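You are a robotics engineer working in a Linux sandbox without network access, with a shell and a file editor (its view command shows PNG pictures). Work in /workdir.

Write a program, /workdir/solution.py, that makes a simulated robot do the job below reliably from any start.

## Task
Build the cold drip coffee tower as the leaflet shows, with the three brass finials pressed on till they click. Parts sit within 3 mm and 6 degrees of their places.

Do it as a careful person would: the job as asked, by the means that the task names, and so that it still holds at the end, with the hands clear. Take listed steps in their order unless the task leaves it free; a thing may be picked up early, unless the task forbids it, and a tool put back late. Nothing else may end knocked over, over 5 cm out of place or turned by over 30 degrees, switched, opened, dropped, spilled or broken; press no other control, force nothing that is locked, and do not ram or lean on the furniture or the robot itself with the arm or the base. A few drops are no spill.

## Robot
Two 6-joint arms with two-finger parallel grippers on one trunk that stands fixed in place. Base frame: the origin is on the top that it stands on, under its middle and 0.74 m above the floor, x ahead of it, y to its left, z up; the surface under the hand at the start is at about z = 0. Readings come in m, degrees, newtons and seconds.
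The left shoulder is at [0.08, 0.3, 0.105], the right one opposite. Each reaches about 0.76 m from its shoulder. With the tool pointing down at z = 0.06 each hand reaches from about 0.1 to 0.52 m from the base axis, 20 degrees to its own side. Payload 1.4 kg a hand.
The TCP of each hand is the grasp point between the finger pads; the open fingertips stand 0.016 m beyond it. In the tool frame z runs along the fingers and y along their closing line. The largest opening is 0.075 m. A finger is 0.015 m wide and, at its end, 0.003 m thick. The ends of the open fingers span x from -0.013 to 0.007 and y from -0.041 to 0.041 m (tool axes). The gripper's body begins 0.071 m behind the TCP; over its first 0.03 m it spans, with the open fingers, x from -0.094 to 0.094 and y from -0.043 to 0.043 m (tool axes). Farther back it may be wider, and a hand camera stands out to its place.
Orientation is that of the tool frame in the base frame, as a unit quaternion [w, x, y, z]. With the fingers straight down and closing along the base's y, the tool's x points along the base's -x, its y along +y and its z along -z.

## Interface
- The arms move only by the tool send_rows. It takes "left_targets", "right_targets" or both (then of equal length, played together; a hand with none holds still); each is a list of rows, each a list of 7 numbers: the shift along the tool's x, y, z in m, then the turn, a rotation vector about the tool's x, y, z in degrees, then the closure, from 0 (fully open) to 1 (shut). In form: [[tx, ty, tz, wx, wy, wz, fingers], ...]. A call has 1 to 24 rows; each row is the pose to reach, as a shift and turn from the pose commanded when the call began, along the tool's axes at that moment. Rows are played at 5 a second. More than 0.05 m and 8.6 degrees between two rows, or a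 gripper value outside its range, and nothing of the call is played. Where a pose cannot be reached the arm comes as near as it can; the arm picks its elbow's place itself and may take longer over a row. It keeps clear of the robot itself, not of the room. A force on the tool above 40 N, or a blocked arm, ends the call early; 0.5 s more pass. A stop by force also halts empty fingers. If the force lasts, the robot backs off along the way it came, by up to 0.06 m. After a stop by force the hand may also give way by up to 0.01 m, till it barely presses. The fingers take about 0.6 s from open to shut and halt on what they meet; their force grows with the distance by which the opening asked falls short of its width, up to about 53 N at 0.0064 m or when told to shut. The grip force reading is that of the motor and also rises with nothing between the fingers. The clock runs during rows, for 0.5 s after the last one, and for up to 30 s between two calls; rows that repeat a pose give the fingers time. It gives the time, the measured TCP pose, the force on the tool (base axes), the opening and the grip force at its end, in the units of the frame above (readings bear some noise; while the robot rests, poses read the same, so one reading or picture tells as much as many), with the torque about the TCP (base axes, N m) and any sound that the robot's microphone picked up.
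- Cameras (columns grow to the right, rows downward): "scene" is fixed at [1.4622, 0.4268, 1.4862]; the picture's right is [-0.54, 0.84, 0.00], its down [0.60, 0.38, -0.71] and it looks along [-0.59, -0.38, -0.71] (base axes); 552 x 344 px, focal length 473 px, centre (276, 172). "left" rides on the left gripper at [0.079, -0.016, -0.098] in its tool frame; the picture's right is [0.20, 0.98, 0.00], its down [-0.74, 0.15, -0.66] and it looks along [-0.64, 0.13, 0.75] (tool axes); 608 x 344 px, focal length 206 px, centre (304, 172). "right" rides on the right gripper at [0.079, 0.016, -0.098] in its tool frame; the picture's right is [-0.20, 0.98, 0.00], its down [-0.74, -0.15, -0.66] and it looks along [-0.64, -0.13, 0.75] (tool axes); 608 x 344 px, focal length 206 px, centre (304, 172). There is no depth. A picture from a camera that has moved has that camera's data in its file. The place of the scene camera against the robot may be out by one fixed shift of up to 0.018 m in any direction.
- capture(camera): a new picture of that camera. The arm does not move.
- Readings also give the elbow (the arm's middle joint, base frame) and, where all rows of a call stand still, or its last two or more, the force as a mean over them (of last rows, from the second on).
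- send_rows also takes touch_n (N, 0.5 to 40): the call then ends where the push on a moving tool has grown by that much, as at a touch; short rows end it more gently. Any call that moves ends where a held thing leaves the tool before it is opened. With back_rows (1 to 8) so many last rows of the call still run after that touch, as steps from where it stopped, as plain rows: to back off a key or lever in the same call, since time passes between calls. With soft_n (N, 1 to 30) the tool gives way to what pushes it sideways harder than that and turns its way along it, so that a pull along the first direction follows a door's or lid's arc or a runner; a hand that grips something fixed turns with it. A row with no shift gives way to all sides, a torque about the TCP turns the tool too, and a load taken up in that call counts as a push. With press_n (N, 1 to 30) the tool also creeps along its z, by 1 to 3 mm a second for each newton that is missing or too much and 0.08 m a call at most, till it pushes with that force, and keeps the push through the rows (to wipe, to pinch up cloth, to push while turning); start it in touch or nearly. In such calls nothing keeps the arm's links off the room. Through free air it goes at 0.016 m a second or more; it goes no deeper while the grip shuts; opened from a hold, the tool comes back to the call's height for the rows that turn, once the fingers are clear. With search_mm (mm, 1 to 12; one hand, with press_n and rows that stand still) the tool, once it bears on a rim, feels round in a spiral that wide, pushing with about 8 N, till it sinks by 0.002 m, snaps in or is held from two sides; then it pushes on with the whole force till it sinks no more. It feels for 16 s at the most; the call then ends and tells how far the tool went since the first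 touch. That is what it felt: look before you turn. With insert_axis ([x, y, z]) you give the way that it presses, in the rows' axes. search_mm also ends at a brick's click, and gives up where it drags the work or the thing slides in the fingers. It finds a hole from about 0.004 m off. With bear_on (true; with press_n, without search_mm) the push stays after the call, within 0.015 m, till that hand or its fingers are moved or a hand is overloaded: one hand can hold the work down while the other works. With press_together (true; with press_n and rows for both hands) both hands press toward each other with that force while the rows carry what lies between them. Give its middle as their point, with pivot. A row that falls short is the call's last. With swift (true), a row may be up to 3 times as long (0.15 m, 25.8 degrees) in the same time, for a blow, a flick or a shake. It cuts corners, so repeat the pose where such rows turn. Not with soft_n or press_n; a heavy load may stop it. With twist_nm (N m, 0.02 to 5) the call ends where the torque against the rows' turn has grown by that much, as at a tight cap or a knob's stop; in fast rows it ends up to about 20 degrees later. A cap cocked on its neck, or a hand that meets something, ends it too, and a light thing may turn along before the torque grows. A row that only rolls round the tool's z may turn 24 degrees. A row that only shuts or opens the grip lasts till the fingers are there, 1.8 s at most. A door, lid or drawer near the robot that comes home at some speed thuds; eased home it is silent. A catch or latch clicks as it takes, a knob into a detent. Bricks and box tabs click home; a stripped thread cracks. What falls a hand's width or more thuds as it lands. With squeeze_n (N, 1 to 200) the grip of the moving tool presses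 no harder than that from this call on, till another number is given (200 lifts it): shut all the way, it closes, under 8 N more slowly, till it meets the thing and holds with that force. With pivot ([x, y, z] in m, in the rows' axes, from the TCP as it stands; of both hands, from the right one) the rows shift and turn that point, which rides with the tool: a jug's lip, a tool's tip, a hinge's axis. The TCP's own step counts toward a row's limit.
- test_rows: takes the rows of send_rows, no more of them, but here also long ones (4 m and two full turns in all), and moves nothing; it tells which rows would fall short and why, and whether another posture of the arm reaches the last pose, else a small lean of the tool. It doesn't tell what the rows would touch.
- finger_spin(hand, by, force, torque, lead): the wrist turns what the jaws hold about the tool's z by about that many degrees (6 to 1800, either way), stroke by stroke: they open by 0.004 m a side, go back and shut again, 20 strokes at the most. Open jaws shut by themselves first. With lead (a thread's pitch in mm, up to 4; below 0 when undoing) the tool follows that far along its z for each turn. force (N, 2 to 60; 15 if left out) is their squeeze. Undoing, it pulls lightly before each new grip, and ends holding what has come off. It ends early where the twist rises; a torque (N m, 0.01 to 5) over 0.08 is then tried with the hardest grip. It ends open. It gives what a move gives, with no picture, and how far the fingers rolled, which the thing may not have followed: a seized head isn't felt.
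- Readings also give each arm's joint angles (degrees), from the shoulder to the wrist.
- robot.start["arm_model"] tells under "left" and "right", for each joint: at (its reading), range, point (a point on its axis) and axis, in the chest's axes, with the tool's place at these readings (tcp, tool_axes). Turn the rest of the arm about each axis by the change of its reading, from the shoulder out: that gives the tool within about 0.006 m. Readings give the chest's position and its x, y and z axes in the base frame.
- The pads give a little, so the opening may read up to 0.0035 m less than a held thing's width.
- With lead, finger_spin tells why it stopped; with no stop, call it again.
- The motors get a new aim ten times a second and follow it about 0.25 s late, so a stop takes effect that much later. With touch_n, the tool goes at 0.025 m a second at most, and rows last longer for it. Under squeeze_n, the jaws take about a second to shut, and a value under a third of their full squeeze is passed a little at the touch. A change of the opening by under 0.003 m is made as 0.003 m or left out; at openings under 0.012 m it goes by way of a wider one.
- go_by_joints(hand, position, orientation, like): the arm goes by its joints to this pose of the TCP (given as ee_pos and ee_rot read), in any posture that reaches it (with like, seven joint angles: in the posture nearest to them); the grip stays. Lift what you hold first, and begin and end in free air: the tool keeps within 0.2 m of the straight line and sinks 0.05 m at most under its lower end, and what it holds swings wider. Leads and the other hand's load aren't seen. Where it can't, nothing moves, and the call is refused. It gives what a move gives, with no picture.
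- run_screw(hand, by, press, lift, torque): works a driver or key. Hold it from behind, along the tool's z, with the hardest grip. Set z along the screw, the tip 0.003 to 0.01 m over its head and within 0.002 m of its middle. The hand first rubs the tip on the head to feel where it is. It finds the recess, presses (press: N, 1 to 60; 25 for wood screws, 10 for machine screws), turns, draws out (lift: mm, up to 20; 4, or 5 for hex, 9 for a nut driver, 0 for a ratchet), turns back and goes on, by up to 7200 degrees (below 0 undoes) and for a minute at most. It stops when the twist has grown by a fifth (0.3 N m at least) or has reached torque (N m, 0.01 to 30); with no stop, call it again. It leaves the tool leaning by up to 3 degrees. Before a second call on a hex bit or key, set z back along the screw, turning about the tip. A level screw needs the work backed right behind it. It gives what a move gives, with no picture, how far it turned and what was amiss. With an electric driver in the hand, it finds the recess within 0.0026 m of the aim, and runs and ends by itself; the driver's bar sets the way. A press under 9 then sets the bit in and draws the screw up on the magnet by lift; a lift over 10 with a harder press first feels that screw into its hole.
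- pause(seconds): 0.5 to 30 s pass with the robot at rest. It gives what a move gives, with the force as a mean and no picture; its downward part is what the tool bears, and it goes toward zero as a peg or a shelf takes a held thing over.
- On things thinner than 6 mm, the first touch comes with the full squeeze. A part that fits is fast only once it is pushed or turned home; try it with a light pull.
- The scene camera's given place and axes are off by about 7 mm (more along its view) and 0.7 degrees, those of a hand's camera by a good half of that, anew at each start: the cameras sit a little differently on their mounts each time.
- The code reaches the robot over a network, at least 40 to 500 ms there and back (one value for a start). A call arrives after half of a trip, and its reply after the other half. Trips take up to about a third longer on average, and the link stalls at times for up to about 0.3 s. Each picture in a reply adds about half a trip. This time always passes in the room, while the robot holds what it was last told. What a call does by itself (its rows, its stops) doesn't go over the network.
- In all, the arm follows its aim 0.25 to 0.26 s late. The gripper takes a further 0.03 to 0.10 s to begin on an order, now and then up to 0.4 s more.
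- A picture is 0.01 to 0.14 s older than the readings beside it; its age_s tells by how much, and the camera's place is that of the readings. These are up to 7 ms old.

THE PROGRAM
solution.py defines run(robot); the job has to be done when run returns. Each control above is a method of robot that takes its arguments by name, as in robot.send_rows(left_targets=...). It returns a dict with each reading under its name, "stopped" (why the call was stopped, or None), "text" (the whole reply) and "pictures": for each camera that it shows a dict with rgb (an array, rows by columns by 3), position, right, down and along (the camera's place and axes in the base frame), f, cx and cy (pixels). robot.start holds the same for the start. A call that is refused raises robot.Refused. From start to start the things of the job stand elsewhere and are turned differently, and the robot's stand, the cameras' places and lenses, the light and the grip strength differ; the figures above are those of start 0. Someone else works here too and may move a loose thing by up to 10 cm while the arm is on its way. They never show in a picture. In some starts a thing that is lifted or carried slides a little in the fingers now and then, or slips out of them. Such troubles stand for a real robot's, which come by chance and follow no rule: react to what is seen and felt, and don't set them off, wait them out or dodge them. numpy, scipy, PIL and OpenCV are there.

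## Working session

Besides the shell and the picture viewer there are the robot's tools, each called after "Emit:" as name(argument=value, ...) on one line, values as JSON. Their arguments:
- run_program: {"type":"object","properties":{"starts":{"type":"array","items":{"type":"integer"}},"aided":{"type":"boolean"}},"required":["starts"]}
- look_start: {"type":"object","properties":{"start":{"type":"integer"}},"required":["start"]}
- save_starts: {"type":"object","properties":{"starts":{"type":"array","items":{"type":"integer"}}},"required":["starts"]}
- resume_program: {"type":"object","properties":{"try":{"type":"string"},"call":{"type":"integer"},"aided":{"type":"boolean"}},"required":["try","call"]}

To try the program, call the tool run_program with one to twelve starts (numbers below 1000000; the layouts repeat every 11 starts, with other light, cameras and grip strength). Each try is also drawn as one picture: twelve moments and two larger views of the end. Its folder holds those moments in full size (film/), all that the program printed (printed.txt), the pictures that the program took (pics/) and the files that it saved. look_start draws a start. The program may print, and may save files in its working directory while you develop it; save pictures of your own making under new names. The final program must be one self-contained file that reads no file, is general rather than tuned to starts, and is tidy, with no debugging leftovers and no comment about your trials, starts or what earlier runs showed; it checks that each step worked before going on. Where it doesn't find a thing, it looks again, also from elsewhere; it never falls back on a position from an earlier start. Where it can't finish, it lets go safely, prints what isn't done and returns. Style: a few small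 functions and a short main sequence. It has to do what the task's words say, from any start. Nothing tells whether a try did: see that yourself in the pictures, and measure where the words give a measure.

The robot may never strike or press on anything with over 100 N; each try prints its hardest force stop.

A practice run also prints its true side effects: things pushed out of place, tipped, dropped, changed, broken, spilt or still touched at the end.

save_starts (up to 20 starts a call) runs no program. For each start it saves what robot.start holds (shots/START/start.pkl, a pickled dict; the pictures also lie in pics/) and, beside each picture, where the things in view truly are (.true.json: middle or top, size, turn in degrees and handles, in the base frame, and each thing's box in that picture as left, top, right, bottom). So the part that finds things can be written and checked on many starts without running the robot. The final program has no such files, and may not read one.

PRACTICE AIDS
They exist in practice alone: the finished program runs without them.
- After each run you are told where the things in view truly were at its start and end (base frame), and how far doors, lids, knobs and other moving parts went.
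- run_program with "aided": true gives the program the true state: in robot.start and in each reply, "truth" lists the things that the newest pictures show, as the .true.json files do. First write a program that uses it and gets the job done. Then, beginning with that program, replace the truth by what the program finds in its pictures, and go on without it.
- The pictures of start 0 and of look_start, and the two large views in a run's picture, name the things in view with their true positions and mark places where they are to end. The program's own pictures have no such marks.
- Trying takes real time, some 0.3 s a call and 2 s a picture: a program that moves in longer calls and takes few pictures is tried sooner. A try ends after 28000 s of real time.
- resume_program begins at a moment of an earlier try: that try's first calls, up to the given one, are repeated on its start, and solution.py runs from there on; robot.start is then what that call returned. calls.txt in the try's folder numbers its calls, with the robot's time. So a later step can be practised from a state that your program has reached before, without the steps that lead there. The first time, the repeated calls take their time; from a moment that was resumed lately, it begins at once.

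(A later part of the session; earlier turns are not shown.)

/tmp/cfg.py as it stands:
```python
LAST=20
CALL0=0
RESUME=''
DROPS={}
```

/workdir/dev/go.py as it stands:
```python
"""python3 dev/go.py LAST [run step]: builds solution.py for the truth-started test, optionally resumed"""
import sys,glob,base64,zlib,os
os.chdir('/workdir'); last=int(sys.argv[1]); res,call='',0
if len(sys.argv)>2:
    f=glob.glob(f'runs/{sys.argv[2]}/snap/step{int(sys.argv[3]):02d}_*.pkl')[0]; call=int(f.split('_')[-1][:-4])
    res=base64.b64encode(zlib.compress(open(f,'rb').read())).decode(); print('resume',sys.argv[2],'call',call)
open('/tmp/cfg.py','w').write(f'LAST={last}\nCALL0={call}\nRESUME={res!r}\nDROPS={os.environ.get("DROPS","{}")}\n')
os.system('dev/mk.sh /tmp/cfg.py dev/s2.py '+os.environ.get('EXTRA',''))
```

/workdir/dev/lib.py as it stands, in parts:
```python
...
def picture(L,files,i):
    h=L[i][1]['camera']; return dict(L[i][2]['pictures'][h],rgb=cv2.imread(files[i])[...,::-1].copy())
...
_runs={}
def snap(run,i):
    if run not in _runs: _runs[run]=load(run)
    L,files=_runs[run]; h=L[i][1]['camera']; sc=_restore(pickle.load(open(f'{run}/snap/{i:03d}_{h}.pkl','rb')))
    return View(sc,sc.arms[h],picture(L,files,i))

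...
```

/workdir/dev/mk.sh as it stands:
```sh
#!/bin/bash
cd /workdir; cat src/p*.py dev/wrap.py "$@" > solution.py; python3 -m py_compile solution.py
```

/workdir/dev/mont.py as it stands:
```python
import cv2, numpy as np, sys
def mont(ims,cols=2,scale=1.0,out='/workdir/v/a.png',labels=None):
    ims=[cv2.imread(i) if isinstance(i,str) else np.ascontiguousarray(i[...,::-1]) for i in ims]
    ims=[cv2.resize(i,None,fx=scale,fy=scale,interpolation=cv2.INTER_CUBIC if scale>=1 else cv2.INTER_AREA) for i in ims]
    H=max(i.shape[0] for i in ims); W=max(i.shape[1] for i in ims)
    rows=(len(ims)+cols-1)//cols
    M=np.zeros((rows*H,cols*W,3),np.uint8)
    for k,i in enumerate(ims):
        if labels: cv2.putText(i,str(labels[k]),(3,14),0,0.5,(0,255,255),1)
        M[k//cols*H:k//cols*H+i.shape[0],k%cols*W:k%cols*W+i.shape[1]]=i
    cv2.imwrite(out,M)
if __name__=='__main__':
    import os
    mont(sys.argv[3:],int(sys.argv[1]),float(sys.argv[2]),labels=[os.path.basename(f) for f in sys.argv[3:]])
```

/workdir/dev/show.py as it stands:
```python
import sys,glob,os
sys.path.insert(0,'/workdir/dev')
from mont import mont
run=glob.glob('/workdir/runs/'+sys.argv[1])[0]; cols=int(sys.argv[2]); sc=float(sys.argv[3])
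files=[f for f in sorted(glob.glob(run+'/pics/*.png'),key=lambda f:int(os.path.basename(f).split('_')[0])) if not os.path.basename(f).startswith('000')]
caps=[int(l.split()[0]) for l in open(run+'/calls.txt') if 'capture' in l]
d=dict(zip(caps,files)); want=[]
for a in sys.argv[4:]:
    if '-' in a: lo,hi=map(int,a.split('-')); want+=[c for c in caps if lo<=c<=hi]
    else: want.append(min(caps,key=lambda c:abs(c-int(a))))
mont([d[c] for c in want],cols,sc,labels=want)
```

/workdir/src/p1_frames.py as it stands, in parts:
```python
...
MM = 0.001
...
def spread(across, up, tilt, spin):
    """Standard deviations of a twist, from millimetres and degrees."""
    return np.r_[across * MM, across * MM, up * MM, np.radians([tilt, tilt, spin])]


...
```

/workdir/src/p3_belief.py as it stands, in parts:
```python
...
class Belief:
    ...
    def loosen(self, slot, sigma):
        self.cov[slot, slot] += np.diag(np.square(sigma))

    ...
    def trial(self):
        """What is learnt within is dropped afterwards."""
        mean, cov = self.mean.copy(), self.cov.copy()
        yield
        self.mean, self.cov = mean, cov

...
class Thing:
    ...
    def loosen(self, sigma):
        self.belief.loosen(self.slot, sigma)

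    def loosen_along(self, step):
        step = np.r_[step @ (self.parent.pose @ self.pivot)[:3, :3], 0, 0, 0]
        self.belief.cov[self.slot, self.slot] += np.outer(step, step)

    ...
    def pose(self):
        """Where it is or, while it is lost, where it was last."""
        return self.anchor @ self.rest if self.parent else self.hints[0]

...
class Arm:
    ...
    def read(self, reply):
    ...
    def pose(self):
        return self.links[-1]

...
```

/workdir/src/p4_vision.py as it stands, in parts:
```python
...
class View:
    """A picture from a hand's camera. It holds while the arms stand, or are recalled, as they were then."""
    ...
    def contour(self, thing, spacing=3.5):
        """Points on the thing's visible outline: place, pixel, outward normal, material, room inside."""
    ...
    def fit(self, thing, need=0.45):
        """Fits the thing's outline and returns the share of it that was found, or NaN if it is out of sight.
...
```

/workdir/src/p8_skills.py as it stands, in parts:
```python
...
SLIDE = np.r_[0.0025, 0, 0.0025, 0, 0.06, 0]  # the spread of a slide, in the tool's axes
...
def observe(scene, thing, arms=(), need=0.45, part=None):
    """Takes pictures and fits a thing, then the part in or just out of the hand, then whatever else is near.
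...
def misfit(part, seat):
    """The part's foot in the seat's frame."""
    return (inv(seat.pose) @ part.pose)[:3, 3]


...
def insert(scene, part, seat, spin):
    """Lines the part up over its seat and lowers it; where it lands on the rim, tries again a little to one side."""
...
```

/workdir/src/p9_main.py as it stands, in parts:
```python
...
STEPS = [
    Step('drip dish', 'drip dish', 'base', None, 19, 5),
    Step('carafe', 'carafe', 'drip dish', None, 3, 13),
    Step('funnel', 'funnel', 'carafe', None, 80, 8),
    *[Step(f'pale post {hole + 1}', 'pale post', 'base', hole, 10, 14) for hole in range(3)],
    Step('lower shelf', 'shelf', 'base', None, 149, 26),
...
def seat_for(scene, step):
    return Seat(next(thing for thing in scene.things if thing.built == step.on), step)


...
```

View /workdir/v/a.png

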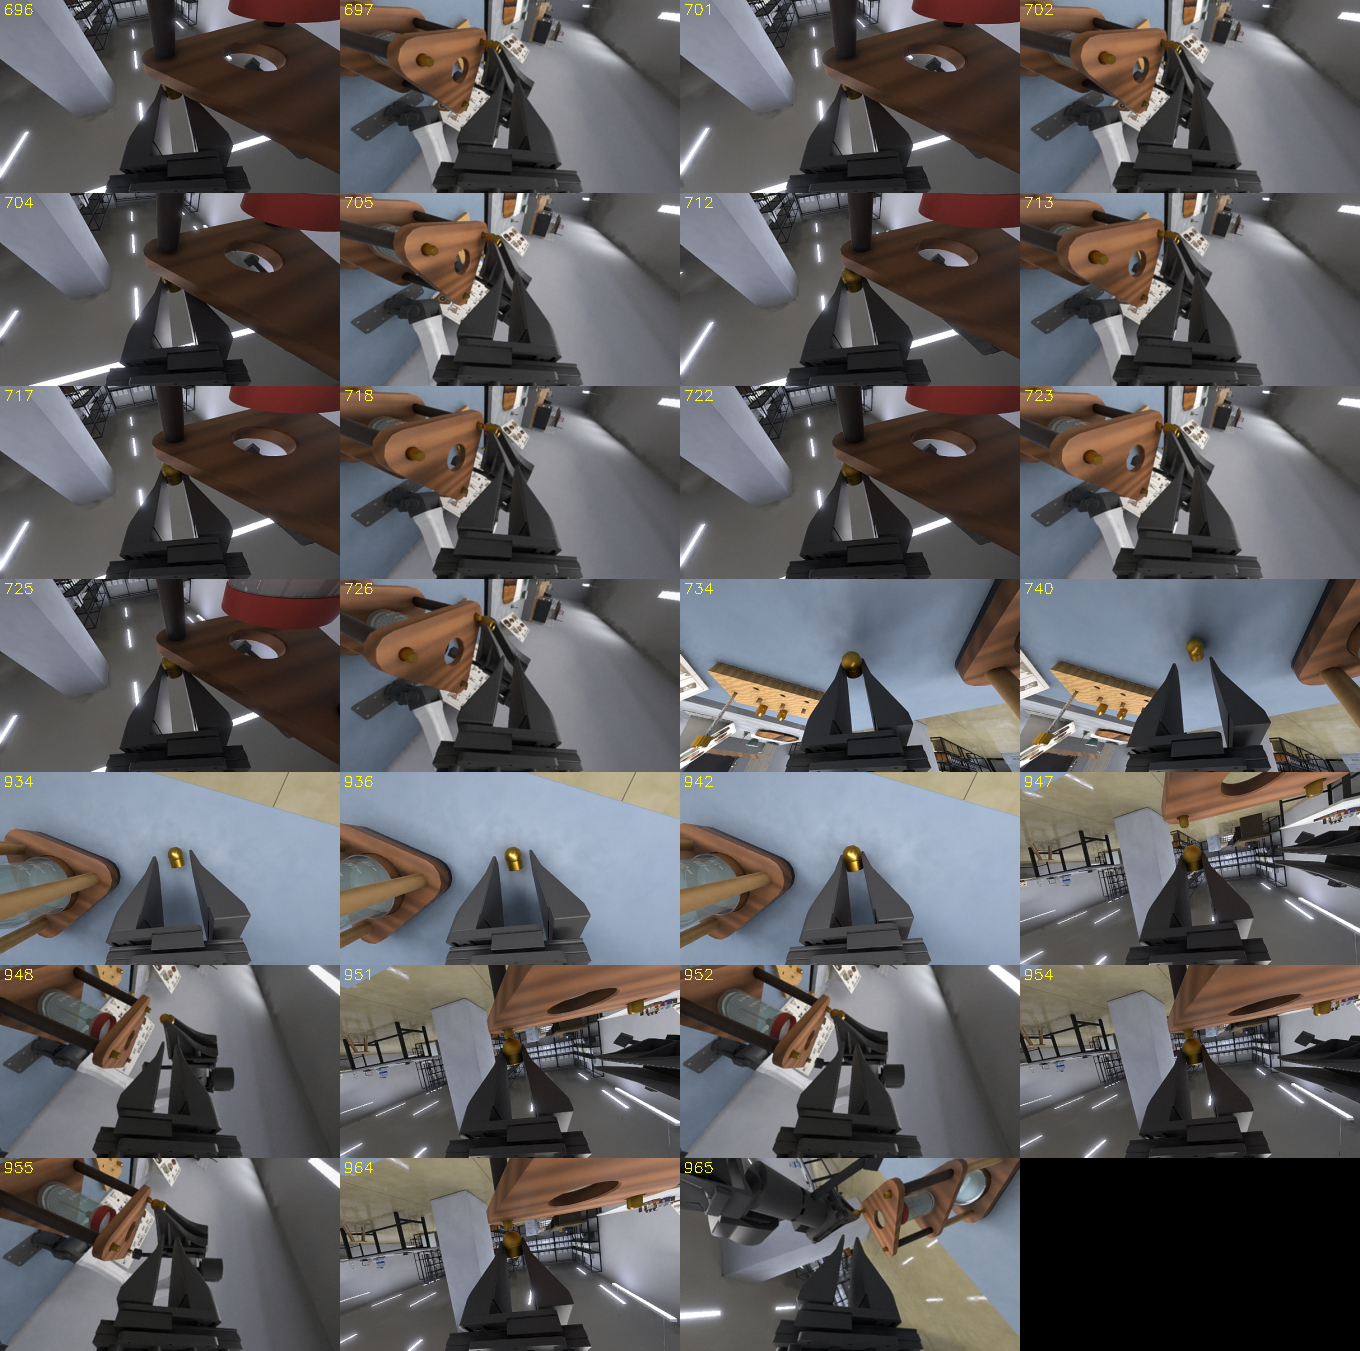

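```bash
cd /workdir; grep -H "choose finial" runs/*/say.txt | awk '$NF>30' | cut -c1-200; grep -H "find fini" runs/*/say.txt | cut -c1-330; cat runs/040_start79/pics/639_right.json | head -c 900
```

```text
runs/022_start23/say.txt:[610 929s 749r] choose finial [48.      0.7433  0.887 ] [ 0.1535 -0.7394  0.021 ]
runs/022_start25/say.txt:[463 727s 558r] choose finial [55.      0.994   0.9627] [ 0.3672 -0.7181  0.021 ]
runs/024_start29/say.txt:[815 1053s 956r] choose finial [55.      1.0666  0.9196] [ 0.2255 -0.4941  0.0097] 87
runs/029_start42/say.txt:[875 1515s 986r] choose finial [55.      1.0857  0.9814] [ 0.206  -0.3718  0.0097] 87
runs/029_start42/say.txt:[1934 2978s 2197r] choose finial [70.      0.4555  0.9783] [ 0.1429 -0.4218  0.0097] 87
runs/029_start42/say.txt:[1932 2960s 2192r] find fini:0.61@0.143,-0.424,0.010 L87 fini:0.60@0.154,-0.424,-0.002 L17* fini:0.60@0.139,-0.421,0.010 L87 fini:0.58@0.156,-0.417,-0.001 L22* fini:0.57@0.156,-0.424,0.000 L0 fini:0.55@0.151,-0.418,0.000 L0 fini:0.55@0.149,-0.426,0.000 L0 fini:0.55@0.161,-0.423,-0.001 L21*
runs/035_start56/say.txt:[608 954s 875r] find fini:0.78@0.197,-0.692,0.022 L0 fini:0.67@0.196,-0.693,0.016 L2* fini:0.55@0.207,-0.679,0.032 L87 fini:0.51@0.206,-0.679,0.030 L84* fini:0.39@0.098,-0.627,0.018 L6* fini:0.36@0.131,-0.622,0.022 L0 fini:0.30@0.097,-0.629,0.022 L0 fini:0.29@0.090,-0.634,0.032 L87
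runs/036_start69/say.txt:[579 896s 635r] find fini:0.85@0.329,-0.714,0.022 L0 fini:0.76@0.329,-0.714,0.020 L0* fini:0.52@0.317,-0.717,0.020 L1* fini:0.51@0.331,-0.732,0.032 L87 fini:0.45@0.323,-0.730,0.032 L87 fini:0.42@0.325,-0.730,0.024 L65* fini:0.41@0.333,-0.732,0.024 L86* fini:0.40@0.219,-0.723,0.032 L87
{"position": [0.244, -0.3532, 0.2292], "right": [-0.215, 0.9643, 0.1546], "down": [-0.6672, -0.2607, 0.6978], "along": [0.7131, 0.0468, 0.6995], "f": 206.2, "cx": 304.0, "cy": 172.0, "age_s": 0.043}
```

View /workdir/runs/040_start82/film.png

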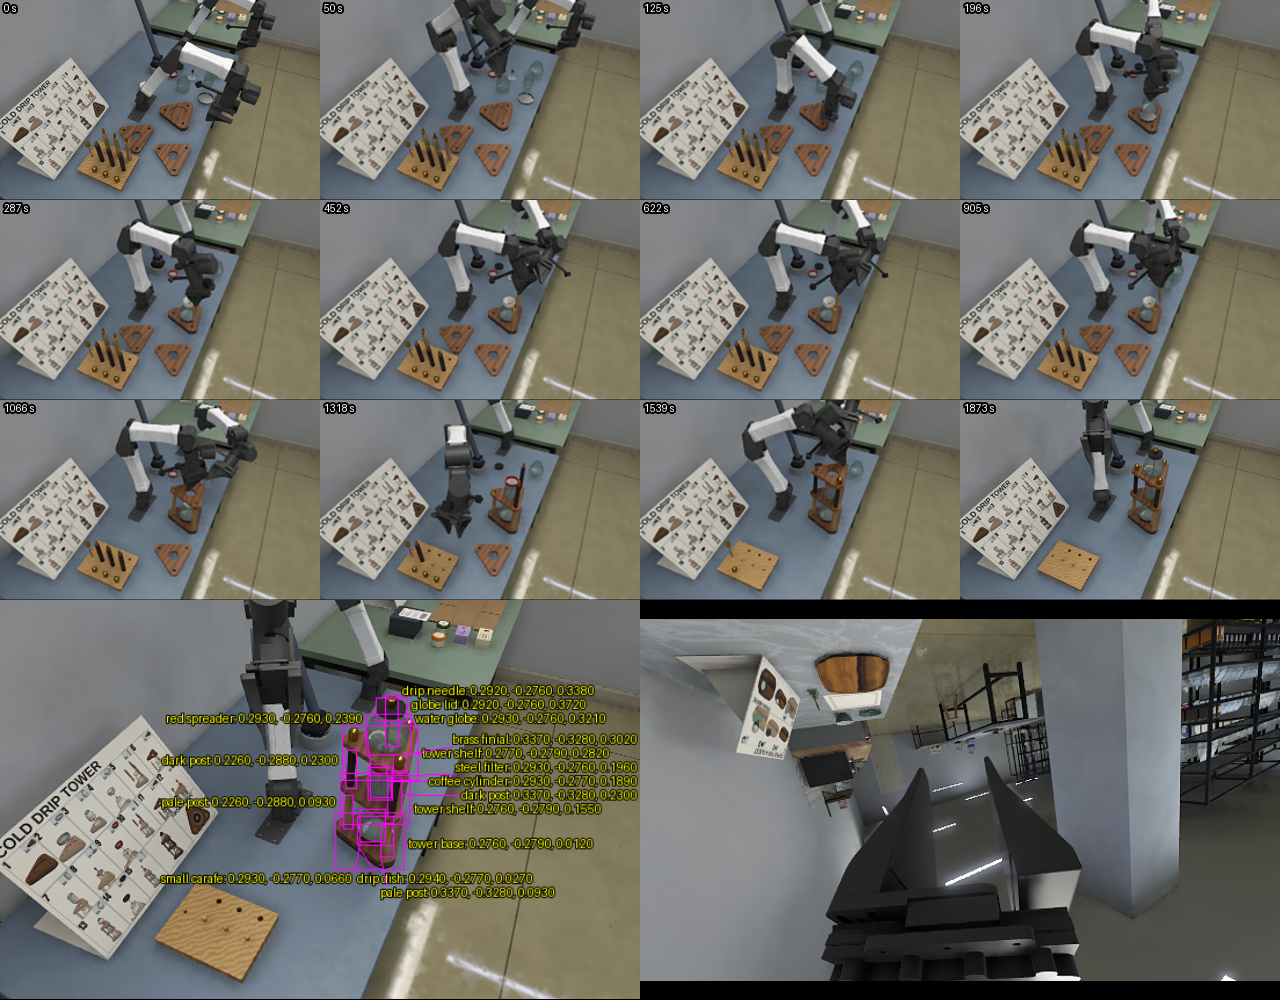

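```bash
cd /workdir; awk '{print $2}' runs/040_start82/calls.txt | awk 'NR%50==0{printf "%d:%s ", NR,$1}'; python3 dev/show.py 040_start82 5 0.45 160-215
```

```text
50:132.4 100:200.3 150:277.2 200:366.1 250:404.9 300:444.3 350:482.3 400:521.4 450:580.0 500:618.7 550:656.2 600:696.3 650:734.0 700:799.4 750:837.9 800:881.5 850:972.8 900:1061.4 950:1127.4 1000:1200.1 1050:1293.3 1100:1371.0 1150:1445.6 1200:1517.8 1250:1592.0 1300:1662.9 1350:1727.0 1400:1809.6 
```

View /workdir/v/a.png

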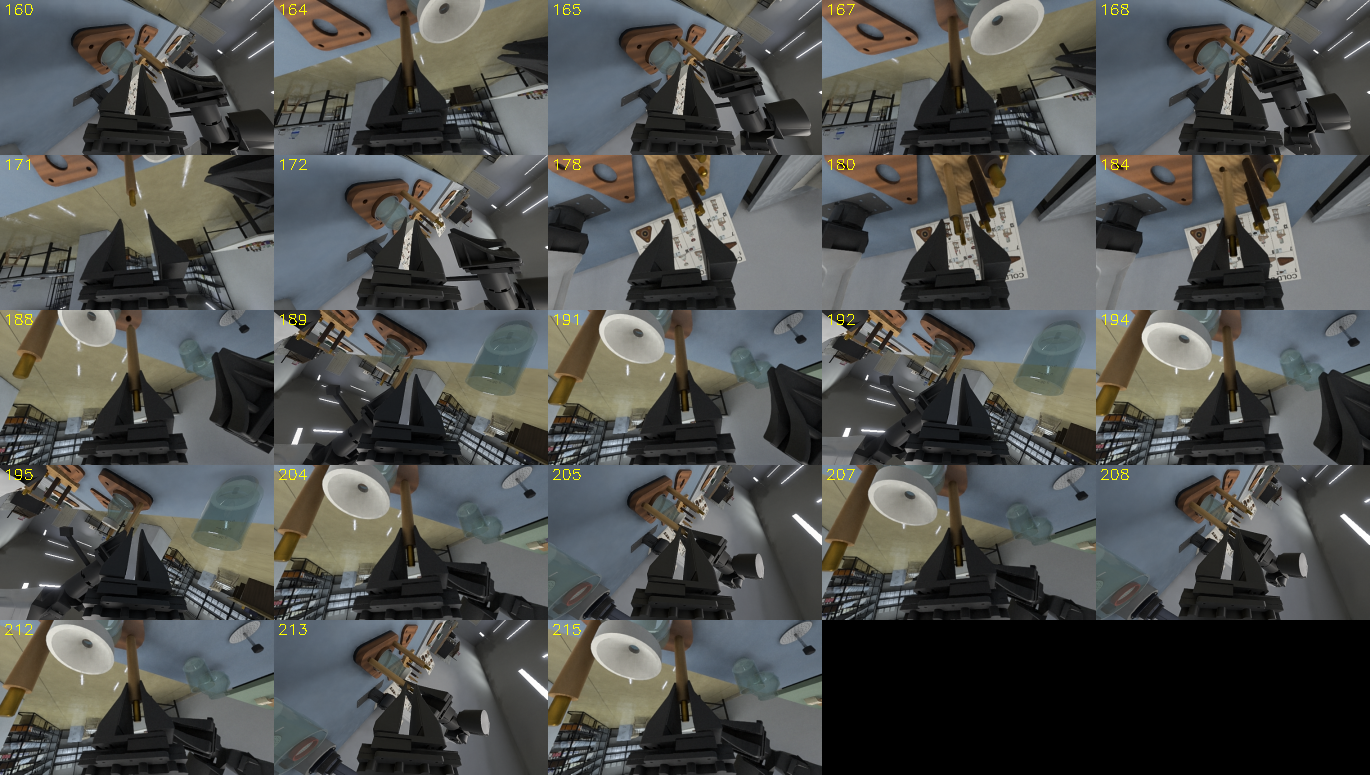

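```bash
cd /workdir; cat > /tmp/z.py <<'E'
import sys,glob,os,cv2
sys.path.insert(0,'/workdir/dev')
from mont import mont
run='/workdir/runs/040_start82'
files=[f for f in sorted(glob.glob(run+'/pics/*.png'),key=lambda f:int(os.path.basename(f).split('_')[0])) if not os.path.basename(f).startswith('000')]
caps=[int(l.split()[0]) for l in open(run+'/calls.txt') if 'capture' in l]
d=dict(zip(caps,files))
want=[c for c in caps if 188<=c<=260]
ims=[]
for c in want:
    im=cv2.imread(d[c])[...,::-1]
    im=im[0:110,240:350] if 'right' in d[c] else im[20:160,220:360]
    ims.append(cv2.resize((255*(im/255.)**0.7).astype('uint8'),(220,220),interpolation=cv2.INTER_CUBIC))
mont(ims,6,1,labels=want)
E
python3 /tmp/z.py
```

```text
(no output)
```

View /workdir/v/a.png

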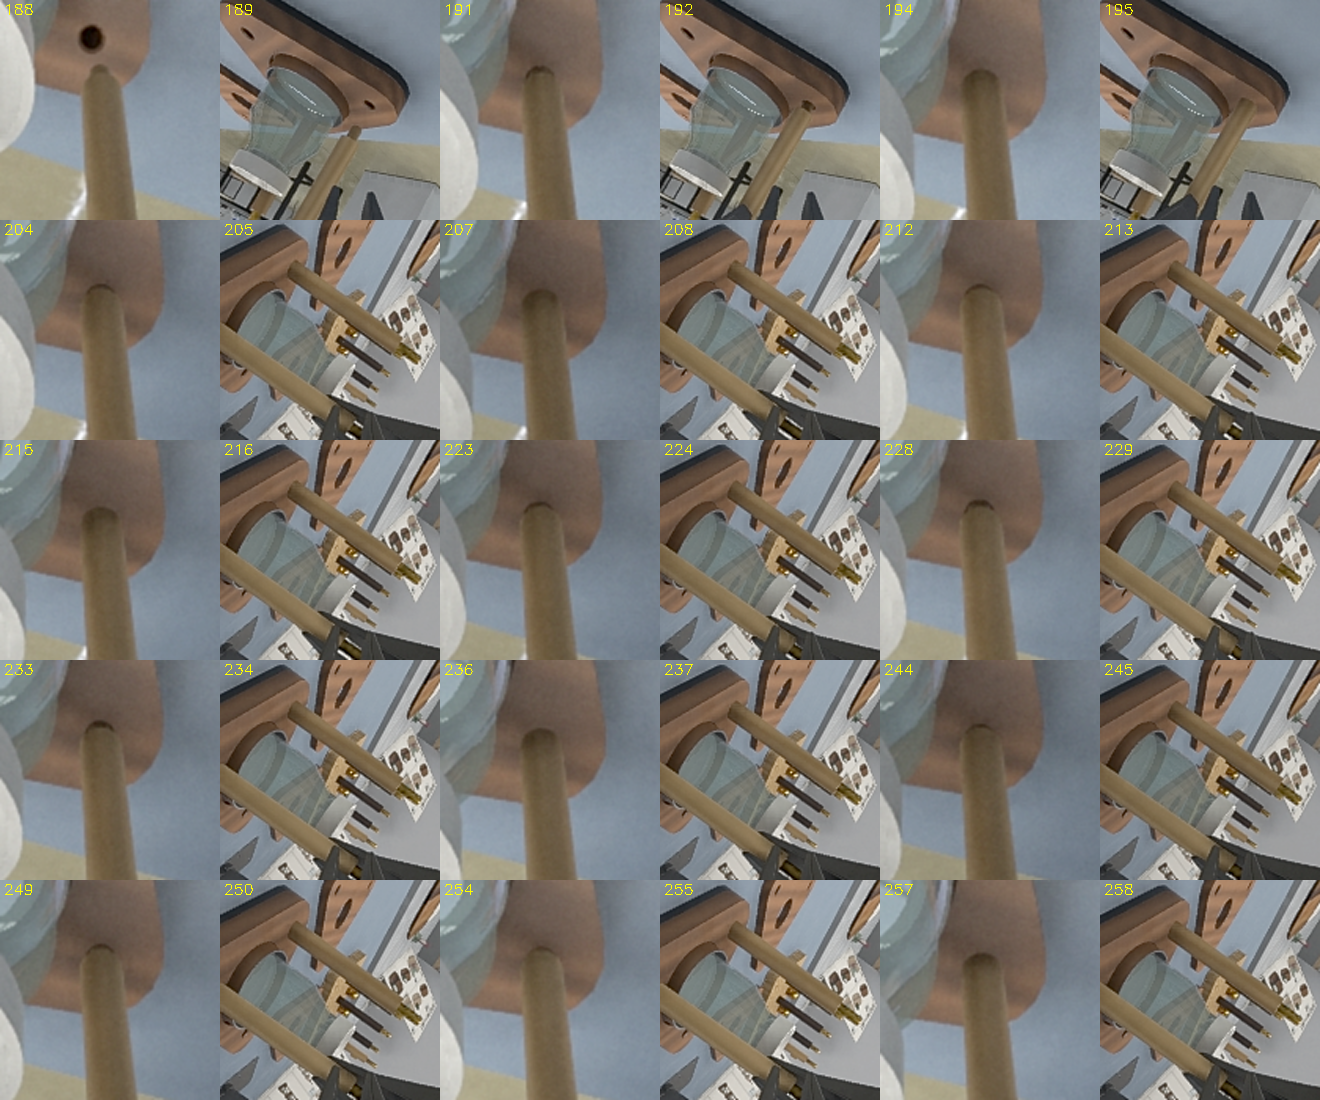

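```bash
cd /workdir; python3 dev/go.py 6
```

```text
(no output)
```

Emit:
run_program(starts=[82])

```text
start 82: the program ran to its end; ended at 388 s after 240 calls; force stops 0; side effects: none; picture: runs/041_start82/film.png
truly, at the start (base frame, m): tower base middle [0.231, -0.28, 0.012], turned 100.0 degrees; drip dish middle [0.335, -0.112, 0.008], turned 84.0 degrees; small carafe middle [0.196, -0.09, 0.044], turned 98.0 degrees; white funnel middle [0.003, -0.172, 0.012], turned 61.0 degrees; pale post middle [0.164, -0.597, 0.091], turned 92.0 degrees; dark post middle [0.166, -0.647, 0.091], turned 92.0 degrees; pale post middle [0.114, -0.599, 0.091], turned 92.0 degrees; dark post middle [0.116, -0.649, 0.091], turned 92.0 degrees; pale post middle [0.064, -0.6, 0.091], turned 92.0 degrees; dark post middle [0.066, -0.65, 0.091], turned 92.0 degrees; tower shelf middle [0.299, -0.496, 0.006], turned 87.0 degrees; tower shelf middle [0.108, -0.475, 0.006], turned 90.0 degrees; coffee cylinder middle [0.314, -0.013, 0.048], turned 93.0 degrees; steel filter middle [0.21, 0.017, 0.031], turned 78.0 degrees; red spreader middle [0.1, -0.004, 0.01], turned 118.0 degrees; water globe middle [0.325, 0.098, 0.049], turned 62.0 degrees
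truly, at the end (base frame, m): tower base middle [0.271, -0.279, 0.012], turned 100.0 degrees; drip dish middle [0.289, -0.276, 0.027], turned 48.0 degrees; small carafe middle [0.288, -0.276, 0.066], turned 48.0 degrees; white funnel middle [0.288, -0.276, 0.114], turned -91.0 degrees; pale post middle [0.331, -0.329, 0.093], turned 100.0 degrees; dark post middle [0.166, -0.647, 0.091], turned 92.0 degrees; pale post middle [0.311, -0.212, 0.093], turned -95.0 degrees; dark post middle [0.116, -0.649, 0.091], turned 92.0 degrees; pale post middle [0.221, -0.288, 0.093], turned 160.0 degrees; dark post middle [0.066, -0.65, 0.091], turned 92.0 degrees; tower shelf middle [0.299, -0.496, 0.006], turned 87.0 degrees; tower shelf middle [0.108, -0.475, 0.006], turned 90.0 degrees; coffee cylinder middle [0.314, -0.013, 0.048], turned 93.0 degrees; steel filter middle [0.21, 0.017, 0.031], turned 78.0 degrees; water globe middle [0.325, 0.098, 0.049], turned 62.0 degrees; drip needle middle [0.018, -0.653, 0.065], turned 92.0 degrees
enough
cpu 58 real 242
```

```bash
cd /workdir; sed -n '/STEP pale post 1/,$p' runs/041_start82/say.txt | cut -c1-190; python3 - <<'E'
import glob,re,numpy as np
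# height misfit at the 'down' inspection, per kind, over the recent dev runs
rows={}
for f in sorted(glob.glob('/workdir/runs/03[5-6]_*/say.txt')+glob.glob('/workdir/runs/030_*/say.txt')):
    step=None
    for l in open(f):
        m=re.search(r'STEP (.*)',l)
        if m: step=re.sub(r' \d','',m.group(1))
        m=re.search(r'\] down \[.*?\] \[(.*?)\] (\S+) sd \[(.*?)\]',l)
        if m: rows.setdefault(step,[]).append([*map(float,m.group(1).split()),float(m.group(3).split()[2])])
for k,v in rows.items():
    v=np.array(v); print(k,len(v),'z',np.percentile(v[:,2],[0,10,50,90,100]).round(1),'sd',v[:,3].mean().round(1))
E
```

```text
[151 244s 146r] STEP pale post 1
[153 252s 149r] choose pale post [25.      0.7833  1.1043] [ 0.1694 -0.6008  0.008 ] 0
[156 257s 151r] pick [0.87 1.  ] [  3.2   0.8  85.3 -15.2  11.7  -3.4]
[158 259s 153r] pick [0.83 0.93] [ 1.4  0.5 36.3 -2.7  1.2  6.6]
[160 262s 154r] closed 0.0163 [ 0.2  0.5  0.1  1.7 -2.9 -4.6]
[162 265s 157r] lifted 0.0163 0.53 [-0.6  0.7  0.6 16.7 10.9 -8.3]
[167 276s 165r] hover [0.95 0.56 0.66 0.76] [-0.1  1.6 49. ] 0.2 sd [0.5 0.3 0.5] lag [ 0.4  0.1 -0.2  0.1  0.4  0.3]
[172 280s 168r] near [0.96 0.45 0.62 0.91] [-0.5  0.7 17.9] 0.4 sd [0.3 0.2 0.4] lag [ 0.2 -0.3 -0.3 -0.2  0.1  0.2]
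[175 283s 171r] slide? [0.63 0.61 0.39 0.66 0.54 0.59 0.14 0.03] 0.0
[175 283s 172r] down [1.   0.57 0.65 0.94] [ 1.8 -0.6 -1.5] 0.4 sd [0.3 0.2 0.7] lag [ 0.2 -0.2  0.3 -0.4  0.  -0.2]
[179 288s 175r] after [0.6  0.93 0.65 0.81] [ 0.6  0.5 -1.7] 0.2 sd [0.3 0.4 0.5] lag [ 0.1  0.  -0.3  0.4  0.1  0.1]
[179 288s 175r] STEP pale post 2
[181 296s 177r] choose pale post [32.      0.8317  1.0896] [ 0.1185 -0.5964  0.0072] 0
[185 303s 180r] pick [0.93 0.85] [ -0.6  -0.4  87.3   7.4   5.2 -14.6]
[187 306s 182r] pick [0.89 0.62] [  3.3  -3.3  35.1  -3.8 -11.7   0. ]
[191 310s 184r] closed 0.0163 [-1.6  0.8  3.   3.2  5.5  1.2]
[193 313s 187r] lifted 0.0163 0.46 [  0.2   0.4  -0.2  22.2   7.1 -14.4]
[198 326s 196r] hover [0.9  0.65 0.89 0.78] [-2.4  0.9 52.5] 1.6 sd [0.5 0.5 0.4] lag [ 0.4 -0.2  0.2  0.  -0.   0. ]
[203 331s 200r] near [1.   0.64 0.9  0.84] [-0.6 -0.1 17.4] 0.2 sd [0.3 0.2 0.3] lag [-0.1  0.  -0.6  0.  -0.2 -0.3]
[206 334s 203r] down [0.9  0.68 0.85 0.89] [ 0.5 -0.4  0.5] 0.3 sd [0.3 0.2 0.4] lag [-0.2 -0.4  0.3 -0.7 -0.4 -0. ]
[210 339s 205r] after [ nan 1.   0.9  0.77] [ 1.   0.6 -2. ] 0.2 sd [0.4 0.4 0.5] lag [-0.1  0.1 -0.3  0.2 -0.2 -0. ]
[210 339s 205r] STEP pale post 3
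[211 345s 207r] choose pale post [25.      0.9753  1.0926] [ 0.0661 -0.597   0.0083] 0
[215 352s 211r] pick [0.95 1.  ] [ 3.2  1.5 85.2  6.6  0.1 -2.6]
[217 354s 212r] pick [0.98 0.95] [-0.2  0.4 37.2 -0.8 -0.5  0.8]
[220 358s 214r] closed 0.0167 [-0.3  1.  -0.4  0.7  1.4  0.7]
[222 361s 219r] lifted 0.0167 0.47 [  0.3   0.9   1.4  35.7   1.9 -16.1]
[227 373s 229r] hover [0.83 0.46 0.79 0.53] [-8.2  1.7 53.6] 1.9 sd [0.6 0.6 0.6] lag [ 0.4 -0.1  0.1  0.1  0.1  0.2]
[232 378s 233r] near [0.61 0.36 0.76 0.77] [ 0.7  0.5 18.1] 0.3 sd [0.3 0.3 0.4] lag [ 0.3 -0.  -0.1 -0.6 -0.2  0. ]
[235 381s 237r] down [0.66 0.45 0.79 0.81] [ 0.4  0.6 -0.9] 0.3 sd [0.3 0.3 0.6] lag [-0.   0.1  0.1 -0.6 -0.3 -0.2]
[239 387s 241r] after [0.81 0.79 0.81 0.94] [-0.4 -1.4 -0.9] 0.1 sd [0.3 0.4 0.6] lag [-0.3  0.6 -0.6  0.3 -0.4 -0.4]
drip dish 14 z [0.  0.2 0.6 1.8 2.2] sd 0.2
carafe 14 z [-2.5 -1.7 -1.4 -0.4  0.2] sd 0.3
funnel 14 z [0.1 0.3 0.8 1.2 1.5] sd 0.3
pale post 42 z [-3.1 -1.7 -0.9 -0.   2.2] sd 0.6
lower shelf 28 z [-1.8 -1.7  5.6 13.9 16.8] sd 0.2
coffee cylinder 14 z [-0.5 -0.4  0.2  0.3  1. ] sd 0.2
filter 42 z [-0.2  0.6 28.8 59.  60.1] sd 0.2
spreader 14 z [0.4 0.5 0.8 1.3 1.5] sd 0.2
dark post 42 z [-1.  -0.5  0.   0.6  1.3] sd 0.3
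upper shelf 29 z [-0.4  0.1  7.9  9.9 25.4] sd 0.2
finial 47 z [0.6 1.  1.6 4.7 9.9] sd 0.2
globe 17 z [-0.6 -0.2  0.5 14.7 17.6] sd 0.2
lid 15 z [-0.2 -0.1  0.4  1.7  6.7] sd 0.2
needle 69 z [ -2.5   1.   61.6  92.1 108.5] sd 0.6
```

```bash
cd /workdir; cat > /tmp/z.py <<'E'
import sys,glob,os,cv2
sys.path.insert(0,'/workdir/dev')
from mont import mont
def get(run):
    run='/workdir/runs/'+run
    files=[f for f in sorted(glob.glob(run+'/pics/*.png'),key=lambda f:int(os.path.basename(f).split('_')[0])) if not os.path.basename(f).startswith('000')]
    caps=[int(l.split()[0]) for l in open(run+'/calls.txt') if 'capture' in l]
    return dict(zip(caps,files))
ims=[];lab=[]
for run,want in (('040_start82',[180,184,188,191,194,204]),('041_start82',[187,193,197,202,205,222])):
  d=get(run)
  for c in want:
    im=cv2.imread(d[c])[...,::-1][0:260,255:355]
    ims.append(cv2.resize((255*(im/255.)**0.6).astype('uint8'),None,fx=2.2,fy=2.2,interpolation=cv2.INTER_CUBIC)); lab.append(c)
mont(ims,6,1,labels=lab)
E
python3 /tmp/z.py
```

```text
(no output)
```

View /workdir/v/a.png

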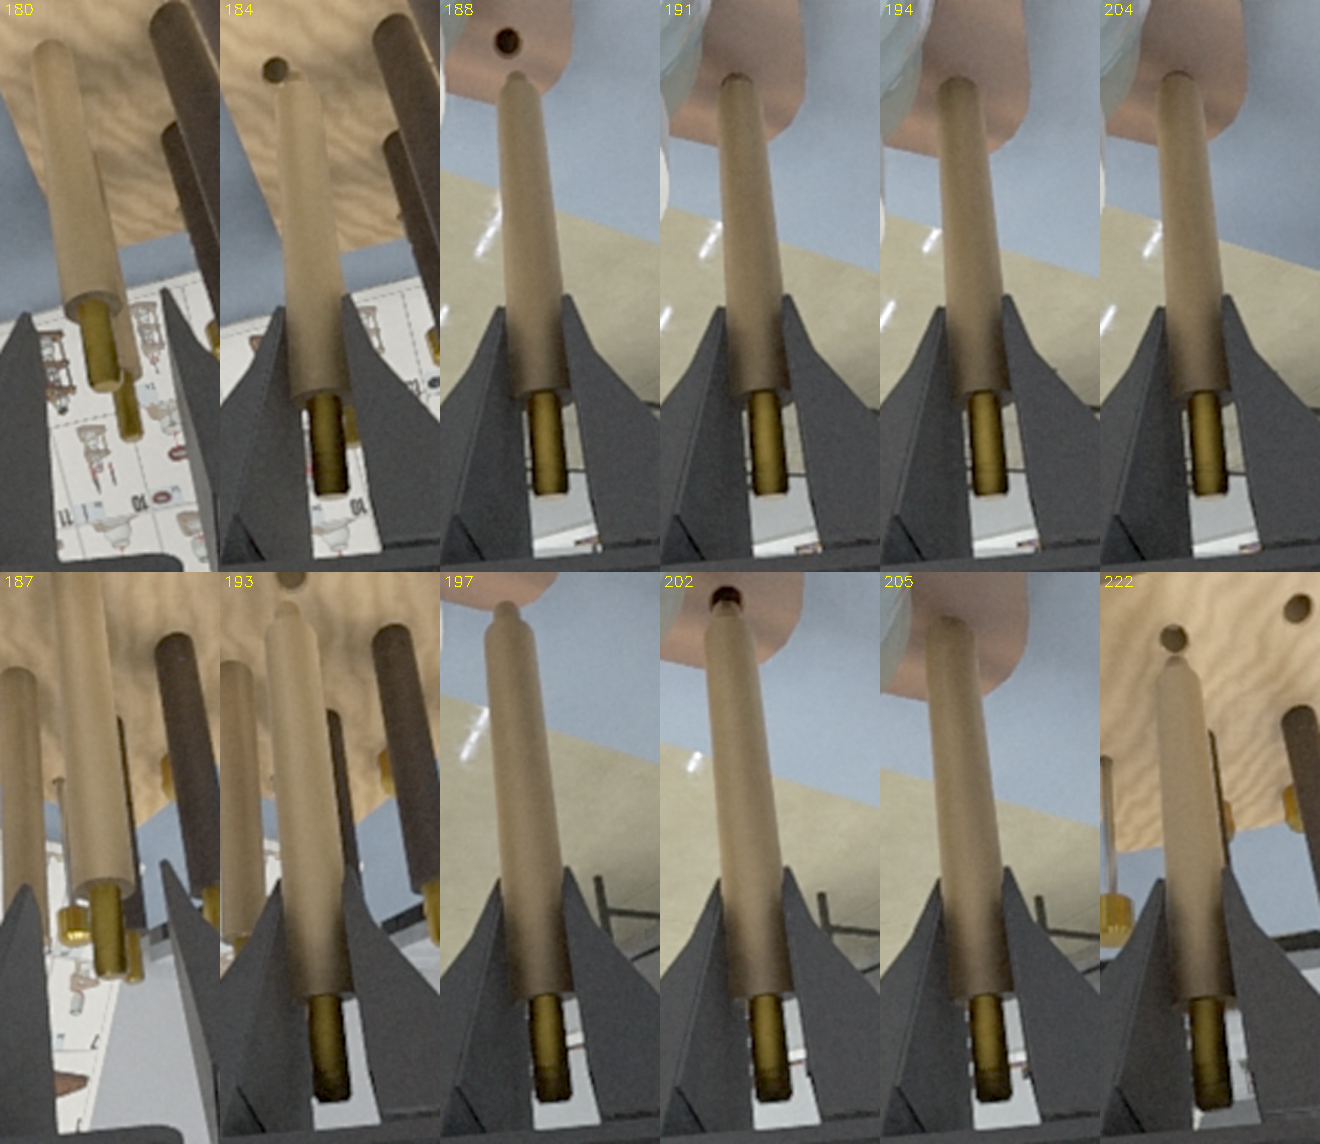

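```bash
cd /workdir; export OMP_NUM_THREADS=1 OPENBLAS_NUM_THREADS=1; grep -h "TROUBLE.*slid" runs/0[23]*/say.txt | cut -c1-100 | head -30; cat > dev/slide.py <<'E'
"""offline: how well a slide in the fingers is recovered at the hover look"""
exec(open('/workdir/dev/lib.py').read())
import re,multiprocessing
def say(*a): pass
if os.environ.get('EXTRA'): exec(open(os.environ['EXTRA']).read())
kinds=sys.argv[1].split(',')
def cases():
    for run in sorted(glob.glob('runs/035_*')+glob.glob('runs/036_*')):
        step=None; seen=set()
        for l in open(run+'/say.txt'):
            m=re.search(r'STEP (.*)',l)
            if m: step=next(s for s in STEPS if s.name==m.group(1))
            m=re.match(r'\[(\d+) .*\] hover ',l)
            if m and step.kind in kinds and step not in seen and step.hole in (None,1): seen.add(step); yield run,int(m.group(1)),step
def one(c):
    global look
    run,n,step=c; out=[]; ref=None
    for d,a in ((0,0),(4,0),(7,0),(10,0),(7,6),(7,-6)):
        vl=snap(run,n); sc=vl.scene; L,files=_runs[run]
        vs={'left':vl,'right':View(sc,sc.arms['right'],picture(L,files,n-1))}
        look=lambda scene,arm: vs[arm.hand]
        part,seat=sc.worker.load,seat_for(sc,step)
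        part.parent_pose=None
        axes=(part.parent.pose@part.pivot)[:3,:3]; up=axes.T@[0,0,d*MM]; up[1]=0
        sc.belief.mean[part.slot]+=np.r_[up,0,np.radians(a),0]
        t0=time.time()
        for _ in range(2):
            try: observe(sc,seat.holder,sc.arms.values(),part=part); break
            except Trouble: part.loosen(spread(2.5,2.5,2,2))
        m=misfit(part,seat)
        if ref is None: ref=m
        out.append((1000*(m-ref)[2],1000*norm((m-ref)[:2]),time.time()-t0))
    return step.kind,run,np.array(out)
with multiprocessing.Pool(2) as p: R=p.map(one,list(cases()),7)
for k in kinds:
    A=np.array([r[2] for r in R if r[0]==k]); print(k,len(A),'bad z',(abs(A[:,:,0])>2.5).sum(0),'bad xy',(A[:,:,1]>1.5).sum(0),'t',A[:,:,2].mean(0).round(1))
    if os.environ.get('V'): print(A[:,1:,0].T.round(0))
E
time V=1 python3 dev/slide.py "pale post,dark post"
```

```text
[495 984s 751r] TROUBLE upper shelf the shelf has slid in the fingers 
[525 1050s 795r] TROUBLE upper shelf the shelf has slid in the fingers 
[551 796s 731r] TROUBLE upper shelf the shelf has slid in the fingers 
[304 469s 374r] TROUBLE pale post 3 the pale post has slid in the fingers 
[594 1114s 691r] TROUBLE upper shelf the shelf has slid in the fingers 
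[1966 3035s 2239r] TROUBLE finial 1 the finial has slid in the fingers 
[147 266s 238r] TROUBLE funnel the funnel has slid in the fingers 
[530 1019s 565r] TROUBLE upper shelf the shelf has slid in the fingers 
pale post 14 bad z [0 1 7 9 6 1] bad xy [0 0 0 0 0 0] t [1.  1.  1.1 1.1 1.  1.1]
[[ 0. -1.  8.  1.  1.  1.  0.  0.  0. -0.  0.  1.  0. -0.]
 [ 0. -1.  7. -1.  6.  0.  7.  3.  7.  2. -0.  8.  6.  0.]
 [ 7.  7. -0.  1. 12. -0.  9. 10.  9. -0.  7.  9.  6.  0.]
 [ 3.  3.  7.  1.  3. -0.  6.  0.  1.  0.  1. -1.  4.  0.]
 [ 0. -1.  7.  0. -0.  0.  0.  1.  0. -0. -1.  0. -0. -1.]]
dark post 14 bad z [0 0 1 9 1 3] bad xy [0 0 0 0 0 0] t [0.8 0.8 1.  1.1 1.  1.3]
[[ 0.  0.  0.  0.  0. -0.  0.  0.  0. -0. -0.  0.  0.  0.]
 [ 1.  0.  2.  1.  1.  0.  2.  0.  0. -0.  7.  0.  0. -0.]
 [ 7.  0. 10.  7.  8.  9.  7. -0.  7.  1.  7.  7.  0.  1.]
 [ 0.  1. -0.  2.  0. -0.  1.  1.  2.  1. -0.  3.  0.  1.]
 [-0.  9.  6. -0. -0.  0.  1.  0.  0. -0.  8. -0. -0.  0.]]
real	1m32.023s
user	2m51.274s
sys	0m4.436s
```

```bash
cd /workdir; export OMP_NUM_THREADS=1 OPENBLAS_NUM_THREADS=1; cat > /tmp/prof.py <<'E'
src=open('/workdir/dev/slide.py').read(); exec(src[:src.index('def one')])
def one(c):
    global look
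    run,n,step=c
    vl=snap(run,n); sc=vl.scene; L,files=_runs[run]
    vs={'left':vl,'right':View(sc,sc.arms['right'],picture(L,files,n-1))}
    look=lambda scene,arm: vs[arm.hand]
    part,seat=sc.worker.load,seat_for(sc,step)
    observe(sc,seat.holder,sc.arms.values(),part=part)
    out=[]
    for d in (-10,-7,-4,0,4,7,10):
        with sc.belief.trial():
            axes=(part.parent.pose@part.pivot)[:3,:3]; up=axes.T@[0,0,d*MM]
            sc.belief.mean[part.slot][:3]+=up; part.loosen(SLIDE*0.4)
            out.append([v.fit(part,need=0.3) for v in (vs['right'],vs['left'])])
    return np.array(out),[len(v.contour(part)[0]) for v in (vs['right'],vs['left'])]
with multiprocessing.Pool(2) as p: R=p.map(one,list(cases()),7)
for o,n in R: print(o[:,0].round(2),o[:,1].round(2),n)
E
python3 /tmp/prof.py "pale post"; time python3 dev/slide.py "carafe,funnel,shelf,coffee cylinder,filter,spreader,finial,globe,lid,needle,drip dish"
```

```text
[0.48 0.44 0.54 0.58 0.52 0.47 0.5 ] [0.72 0.75 0.8  0.8  0.88 0.85 0.81] [103, 48]
[0.4  0.45 0.54 0.51 0.5  0.42 0.4 ] [0.67 0.77 0.77 0.76 0.83 0.74 0.76] [106, 49]
[0.59 0.58 0.63 0.65 0.62 0.6  0.55] [0.64 0.64 0.64 0.67 0.76 0.76 0.69] [105, 41]
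[0.48 0.47 0.5  0.51 0.44 0.42 0.44] [0.41 0.81 0.83 0.81 0.79 0.83 0.73] [112, 35]
[0.62 0.64 0.71 0.76 0.69 0.62 0.56] [0.78 0.75 0.89 0.86 0.89 0.82 0.81] [95, 44]
[0.65 0.6  0.75 0.73 0.65 0.61 0.56] [0.35 0.75 0.77 0.82 0.92 0.76 0.82] [107, 39]
[0.64 0.61 0.69 0.7  0.66 0.68 0.63] [0.67 0.7  0.8  0.82 0.89 0.78 0.81] [102, 45]
[0.47 0.44 0.49 0.5  0.46 0.44 0.41] [0.69 0.76 0.81 0.81 0.83 0.88 0.86] [108, 47]
[0.37 0.45 0.5  0.48 0.46 0.42 0.43] [0.69 0.71 0.81 0.8  0.84 0.73 0.79] [111, 46]
[0.67 0.72 0.78 0.74 0.73 0.73 0.62] [0.56 0.65 0.72 0.79 0.91 0.88 0.83] [91, 34]
[0.51 0.55 0.58 0.58 0.58 0.54 0.51] [0.33 0.6  0.77 0.83 0.87 0.8  0.76] [107, 48]
[0.48 0.54 0.57 0.6  0.49 0.45 0.44] [0.65 0.69 0.63 0.67 0.75 0.64 0.74] [95, 28]
[0.72 0.79 0.81 0.8  0.76 0.73 0.66] [0.74 0.45 0.8  0.84 0.91 0.84 0.83] [92, 44]
[0.42 0.5  0.54 0.57 0.51 0.48 0.45] [0.64 0.75 0.67 0.73 0.91 0.71 0.64] [112, 34]
carafe 14 bad z [0 0 0 0 0 0] bad xy [0 0 0 0 1 0] t [1.1 1.1 1.1 1.1 1.1 1.1]
funnel 14 bad z [0 0 0 0 0 0] bad xy [0 0 0 0 0 0] t [0.5 0.5 0.5 0.5 0.7 0.5]
shelf 28 bad z [0 0 0 1 0 0] bad xy [0 0 1 2 2 1] t [1.  1.1 1.1 1.1 1.4 1. ]
coffee cylinder 14 bad z [0 1 1 0 1 0] bad xy [0 0 0 0 1 4] t [1.1 1.1 1.1 1.2 1.2 1.1]
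filter 14 bad z [0 0 0 0 0 0] bad xy [0 0 1 0 0 1] t [0.9 0.9 0.9 0.8 0.9 0.9]
spreader 14 bad z [0 0 0 0 0 0] bad xy [0 0 0 0 0 0] t [0.9 1.  1.  0.9 0.9 1.1]
finial 14 bad z [0 0 0 2 0 0] bad xy [0 0 0 2 2 1] t [0.7 0.7 0.7 0.8 0.8 0.8]
globe 14 bad z [0 0 0 0 0 0] bad xy [0 2 2 3 4 3] t [1.4 1.4 1.4 1.4 1.4 1.4]
lid 14 bad z [0 0 0 7 1 2] bad xy [0 0 0 6 2 3] t [0.9 0.8 0.8 0.9 1.3 1. ]
needle 14 bad z [0 0 0 0 0 0] bad xy [0 2 4 3 3 3] t [0.6 0.6 0.7 0.7 0.9 0.8]
drip dish 14 bad z [0 0 0 0 0 0] bad xy [0 0 0 0 0 0] t [0.5 0.4 0.5 0.5 0.5 0.5]
real	8m16.264s
user	15m26.211s
sys	0m23.134s
```

```bash
cd /workdir; export OMP_NUM_THREADS=1 OPENBLAS_NUM_THREADS=1; cat > /tmp/e1.py <<'E'
_obs=observe
def observe(scene,thing,arms=(),need=0.45,part=None):
    part.loosen_along(part.pose[:3,2]*float(os.environ['S']))
    return _obs(scene,thing,arms,need,part)
E
for s in 0.004 0.007; do S=$s EXTRA=/tmp/e1.py V=1 python3 dev/slide.py "pale post,dark post"; done
```

```text
pale post 14 bad z [0 0 0 1 0 0] bad xy [0 0 0 0 0 0] t [0.9 0.9 0.9 0.9 0.9 1.1]
[[ 0.  0.  1.  2.  1. -0.  0.  0. -0. -0.  0. -0. -1.  1.]
 [ 0. -0.  0.  2.  1. -0. -0. -0.  0. -0. -0. -1.  0.  1.]
 [ 0. -0.  8.  2.  2.  0. -1.  2. -0. -0.  2. -1. -1.  1.]
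 [-0. -0. -1.  0.  1. -0. -1. -1.  1. -0. -1. -0. -1.  1.]
 [ 0.  1. -0.  2.  1. -0. -0. -0. -2. -0. -2. -1. -1. -0.]]
dark post 14 bad z [0 0 0 0 1 0] bad xy [0 0 0 0 0 0] t [0.7 0.7 0.7 0.7 0.9 1.3]
[[-0.  0. -0.  0.  0.  0.  0.  0.  0.  0.  0.  0. -0.  0.]
 [-0.  0.  0.  0.  0.  0.  0.  0.  0.  0.  0.  0. -0.  0.]
 [-0.  0.  0.  0.  0.  0. -0.  0.  0.  0.  0.  0. -0.  0.]
 [ 0.  1. -0.  2. -0. -0.  1.  0.  2.  1.  0.  3.  1. -0.]
 [-0.  0.  0.  0.  0.  0.  1.  0. -0. -0. -0.  1.  0.  0.]]
pale post 14 bad z [0 1 1 1 0 2] bad xy [0 1 0 1 0 0] t [1.  0.9 0.9 0.9 0.8 1.1]
[[ 0. -6.  0.  2.  0.  0. -0.  1.  0. -0.  2.  0. -0.  1.]
 [ 0. -0.  0.  3.  0. -0. -1.  0.  1. -0.  1.  1. -0.  1.]
 [-0.  0.  0.  2.  1.  0.  0. -4.  1. -0.  1.  0. -0.  1.]
 [-0.  0. -0.  2.  1. -0. -1. -0.  0. -0.  1. -0. -0.  1.]
 [ 0. -3. -0.  3.  0.  0. -0. -1. -0. -0. -0.  0. -0.  1.]]
dark post 14 bad z [0 0 0 0 0 0] bad xy [0 0 0 0 0 0] t [0.7 0.7 0.7 0.7 0.8 1.3]
[[-0.  0. -0.  0.  0. -0. -0.  0.  0. -0.  0.  0. -0.  0.]
 [-0.  0. -0.  0.  0. -0. -0.  0.  0. -0. -0.  0. -0.  0.]
 [-0.  0. -0.  0.  0.  0. -0.  0.  0.  0. -0.  0.  0.  0.]
 [ 1. -0. -0.  2.  1. -0.  0.  0. -1.  1. -0.  0.  0.  0.]
 [-0.  0.  0.  0.  0. -0.  1.  0. -0.  0.  0. -0. -0.  0.]]
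```

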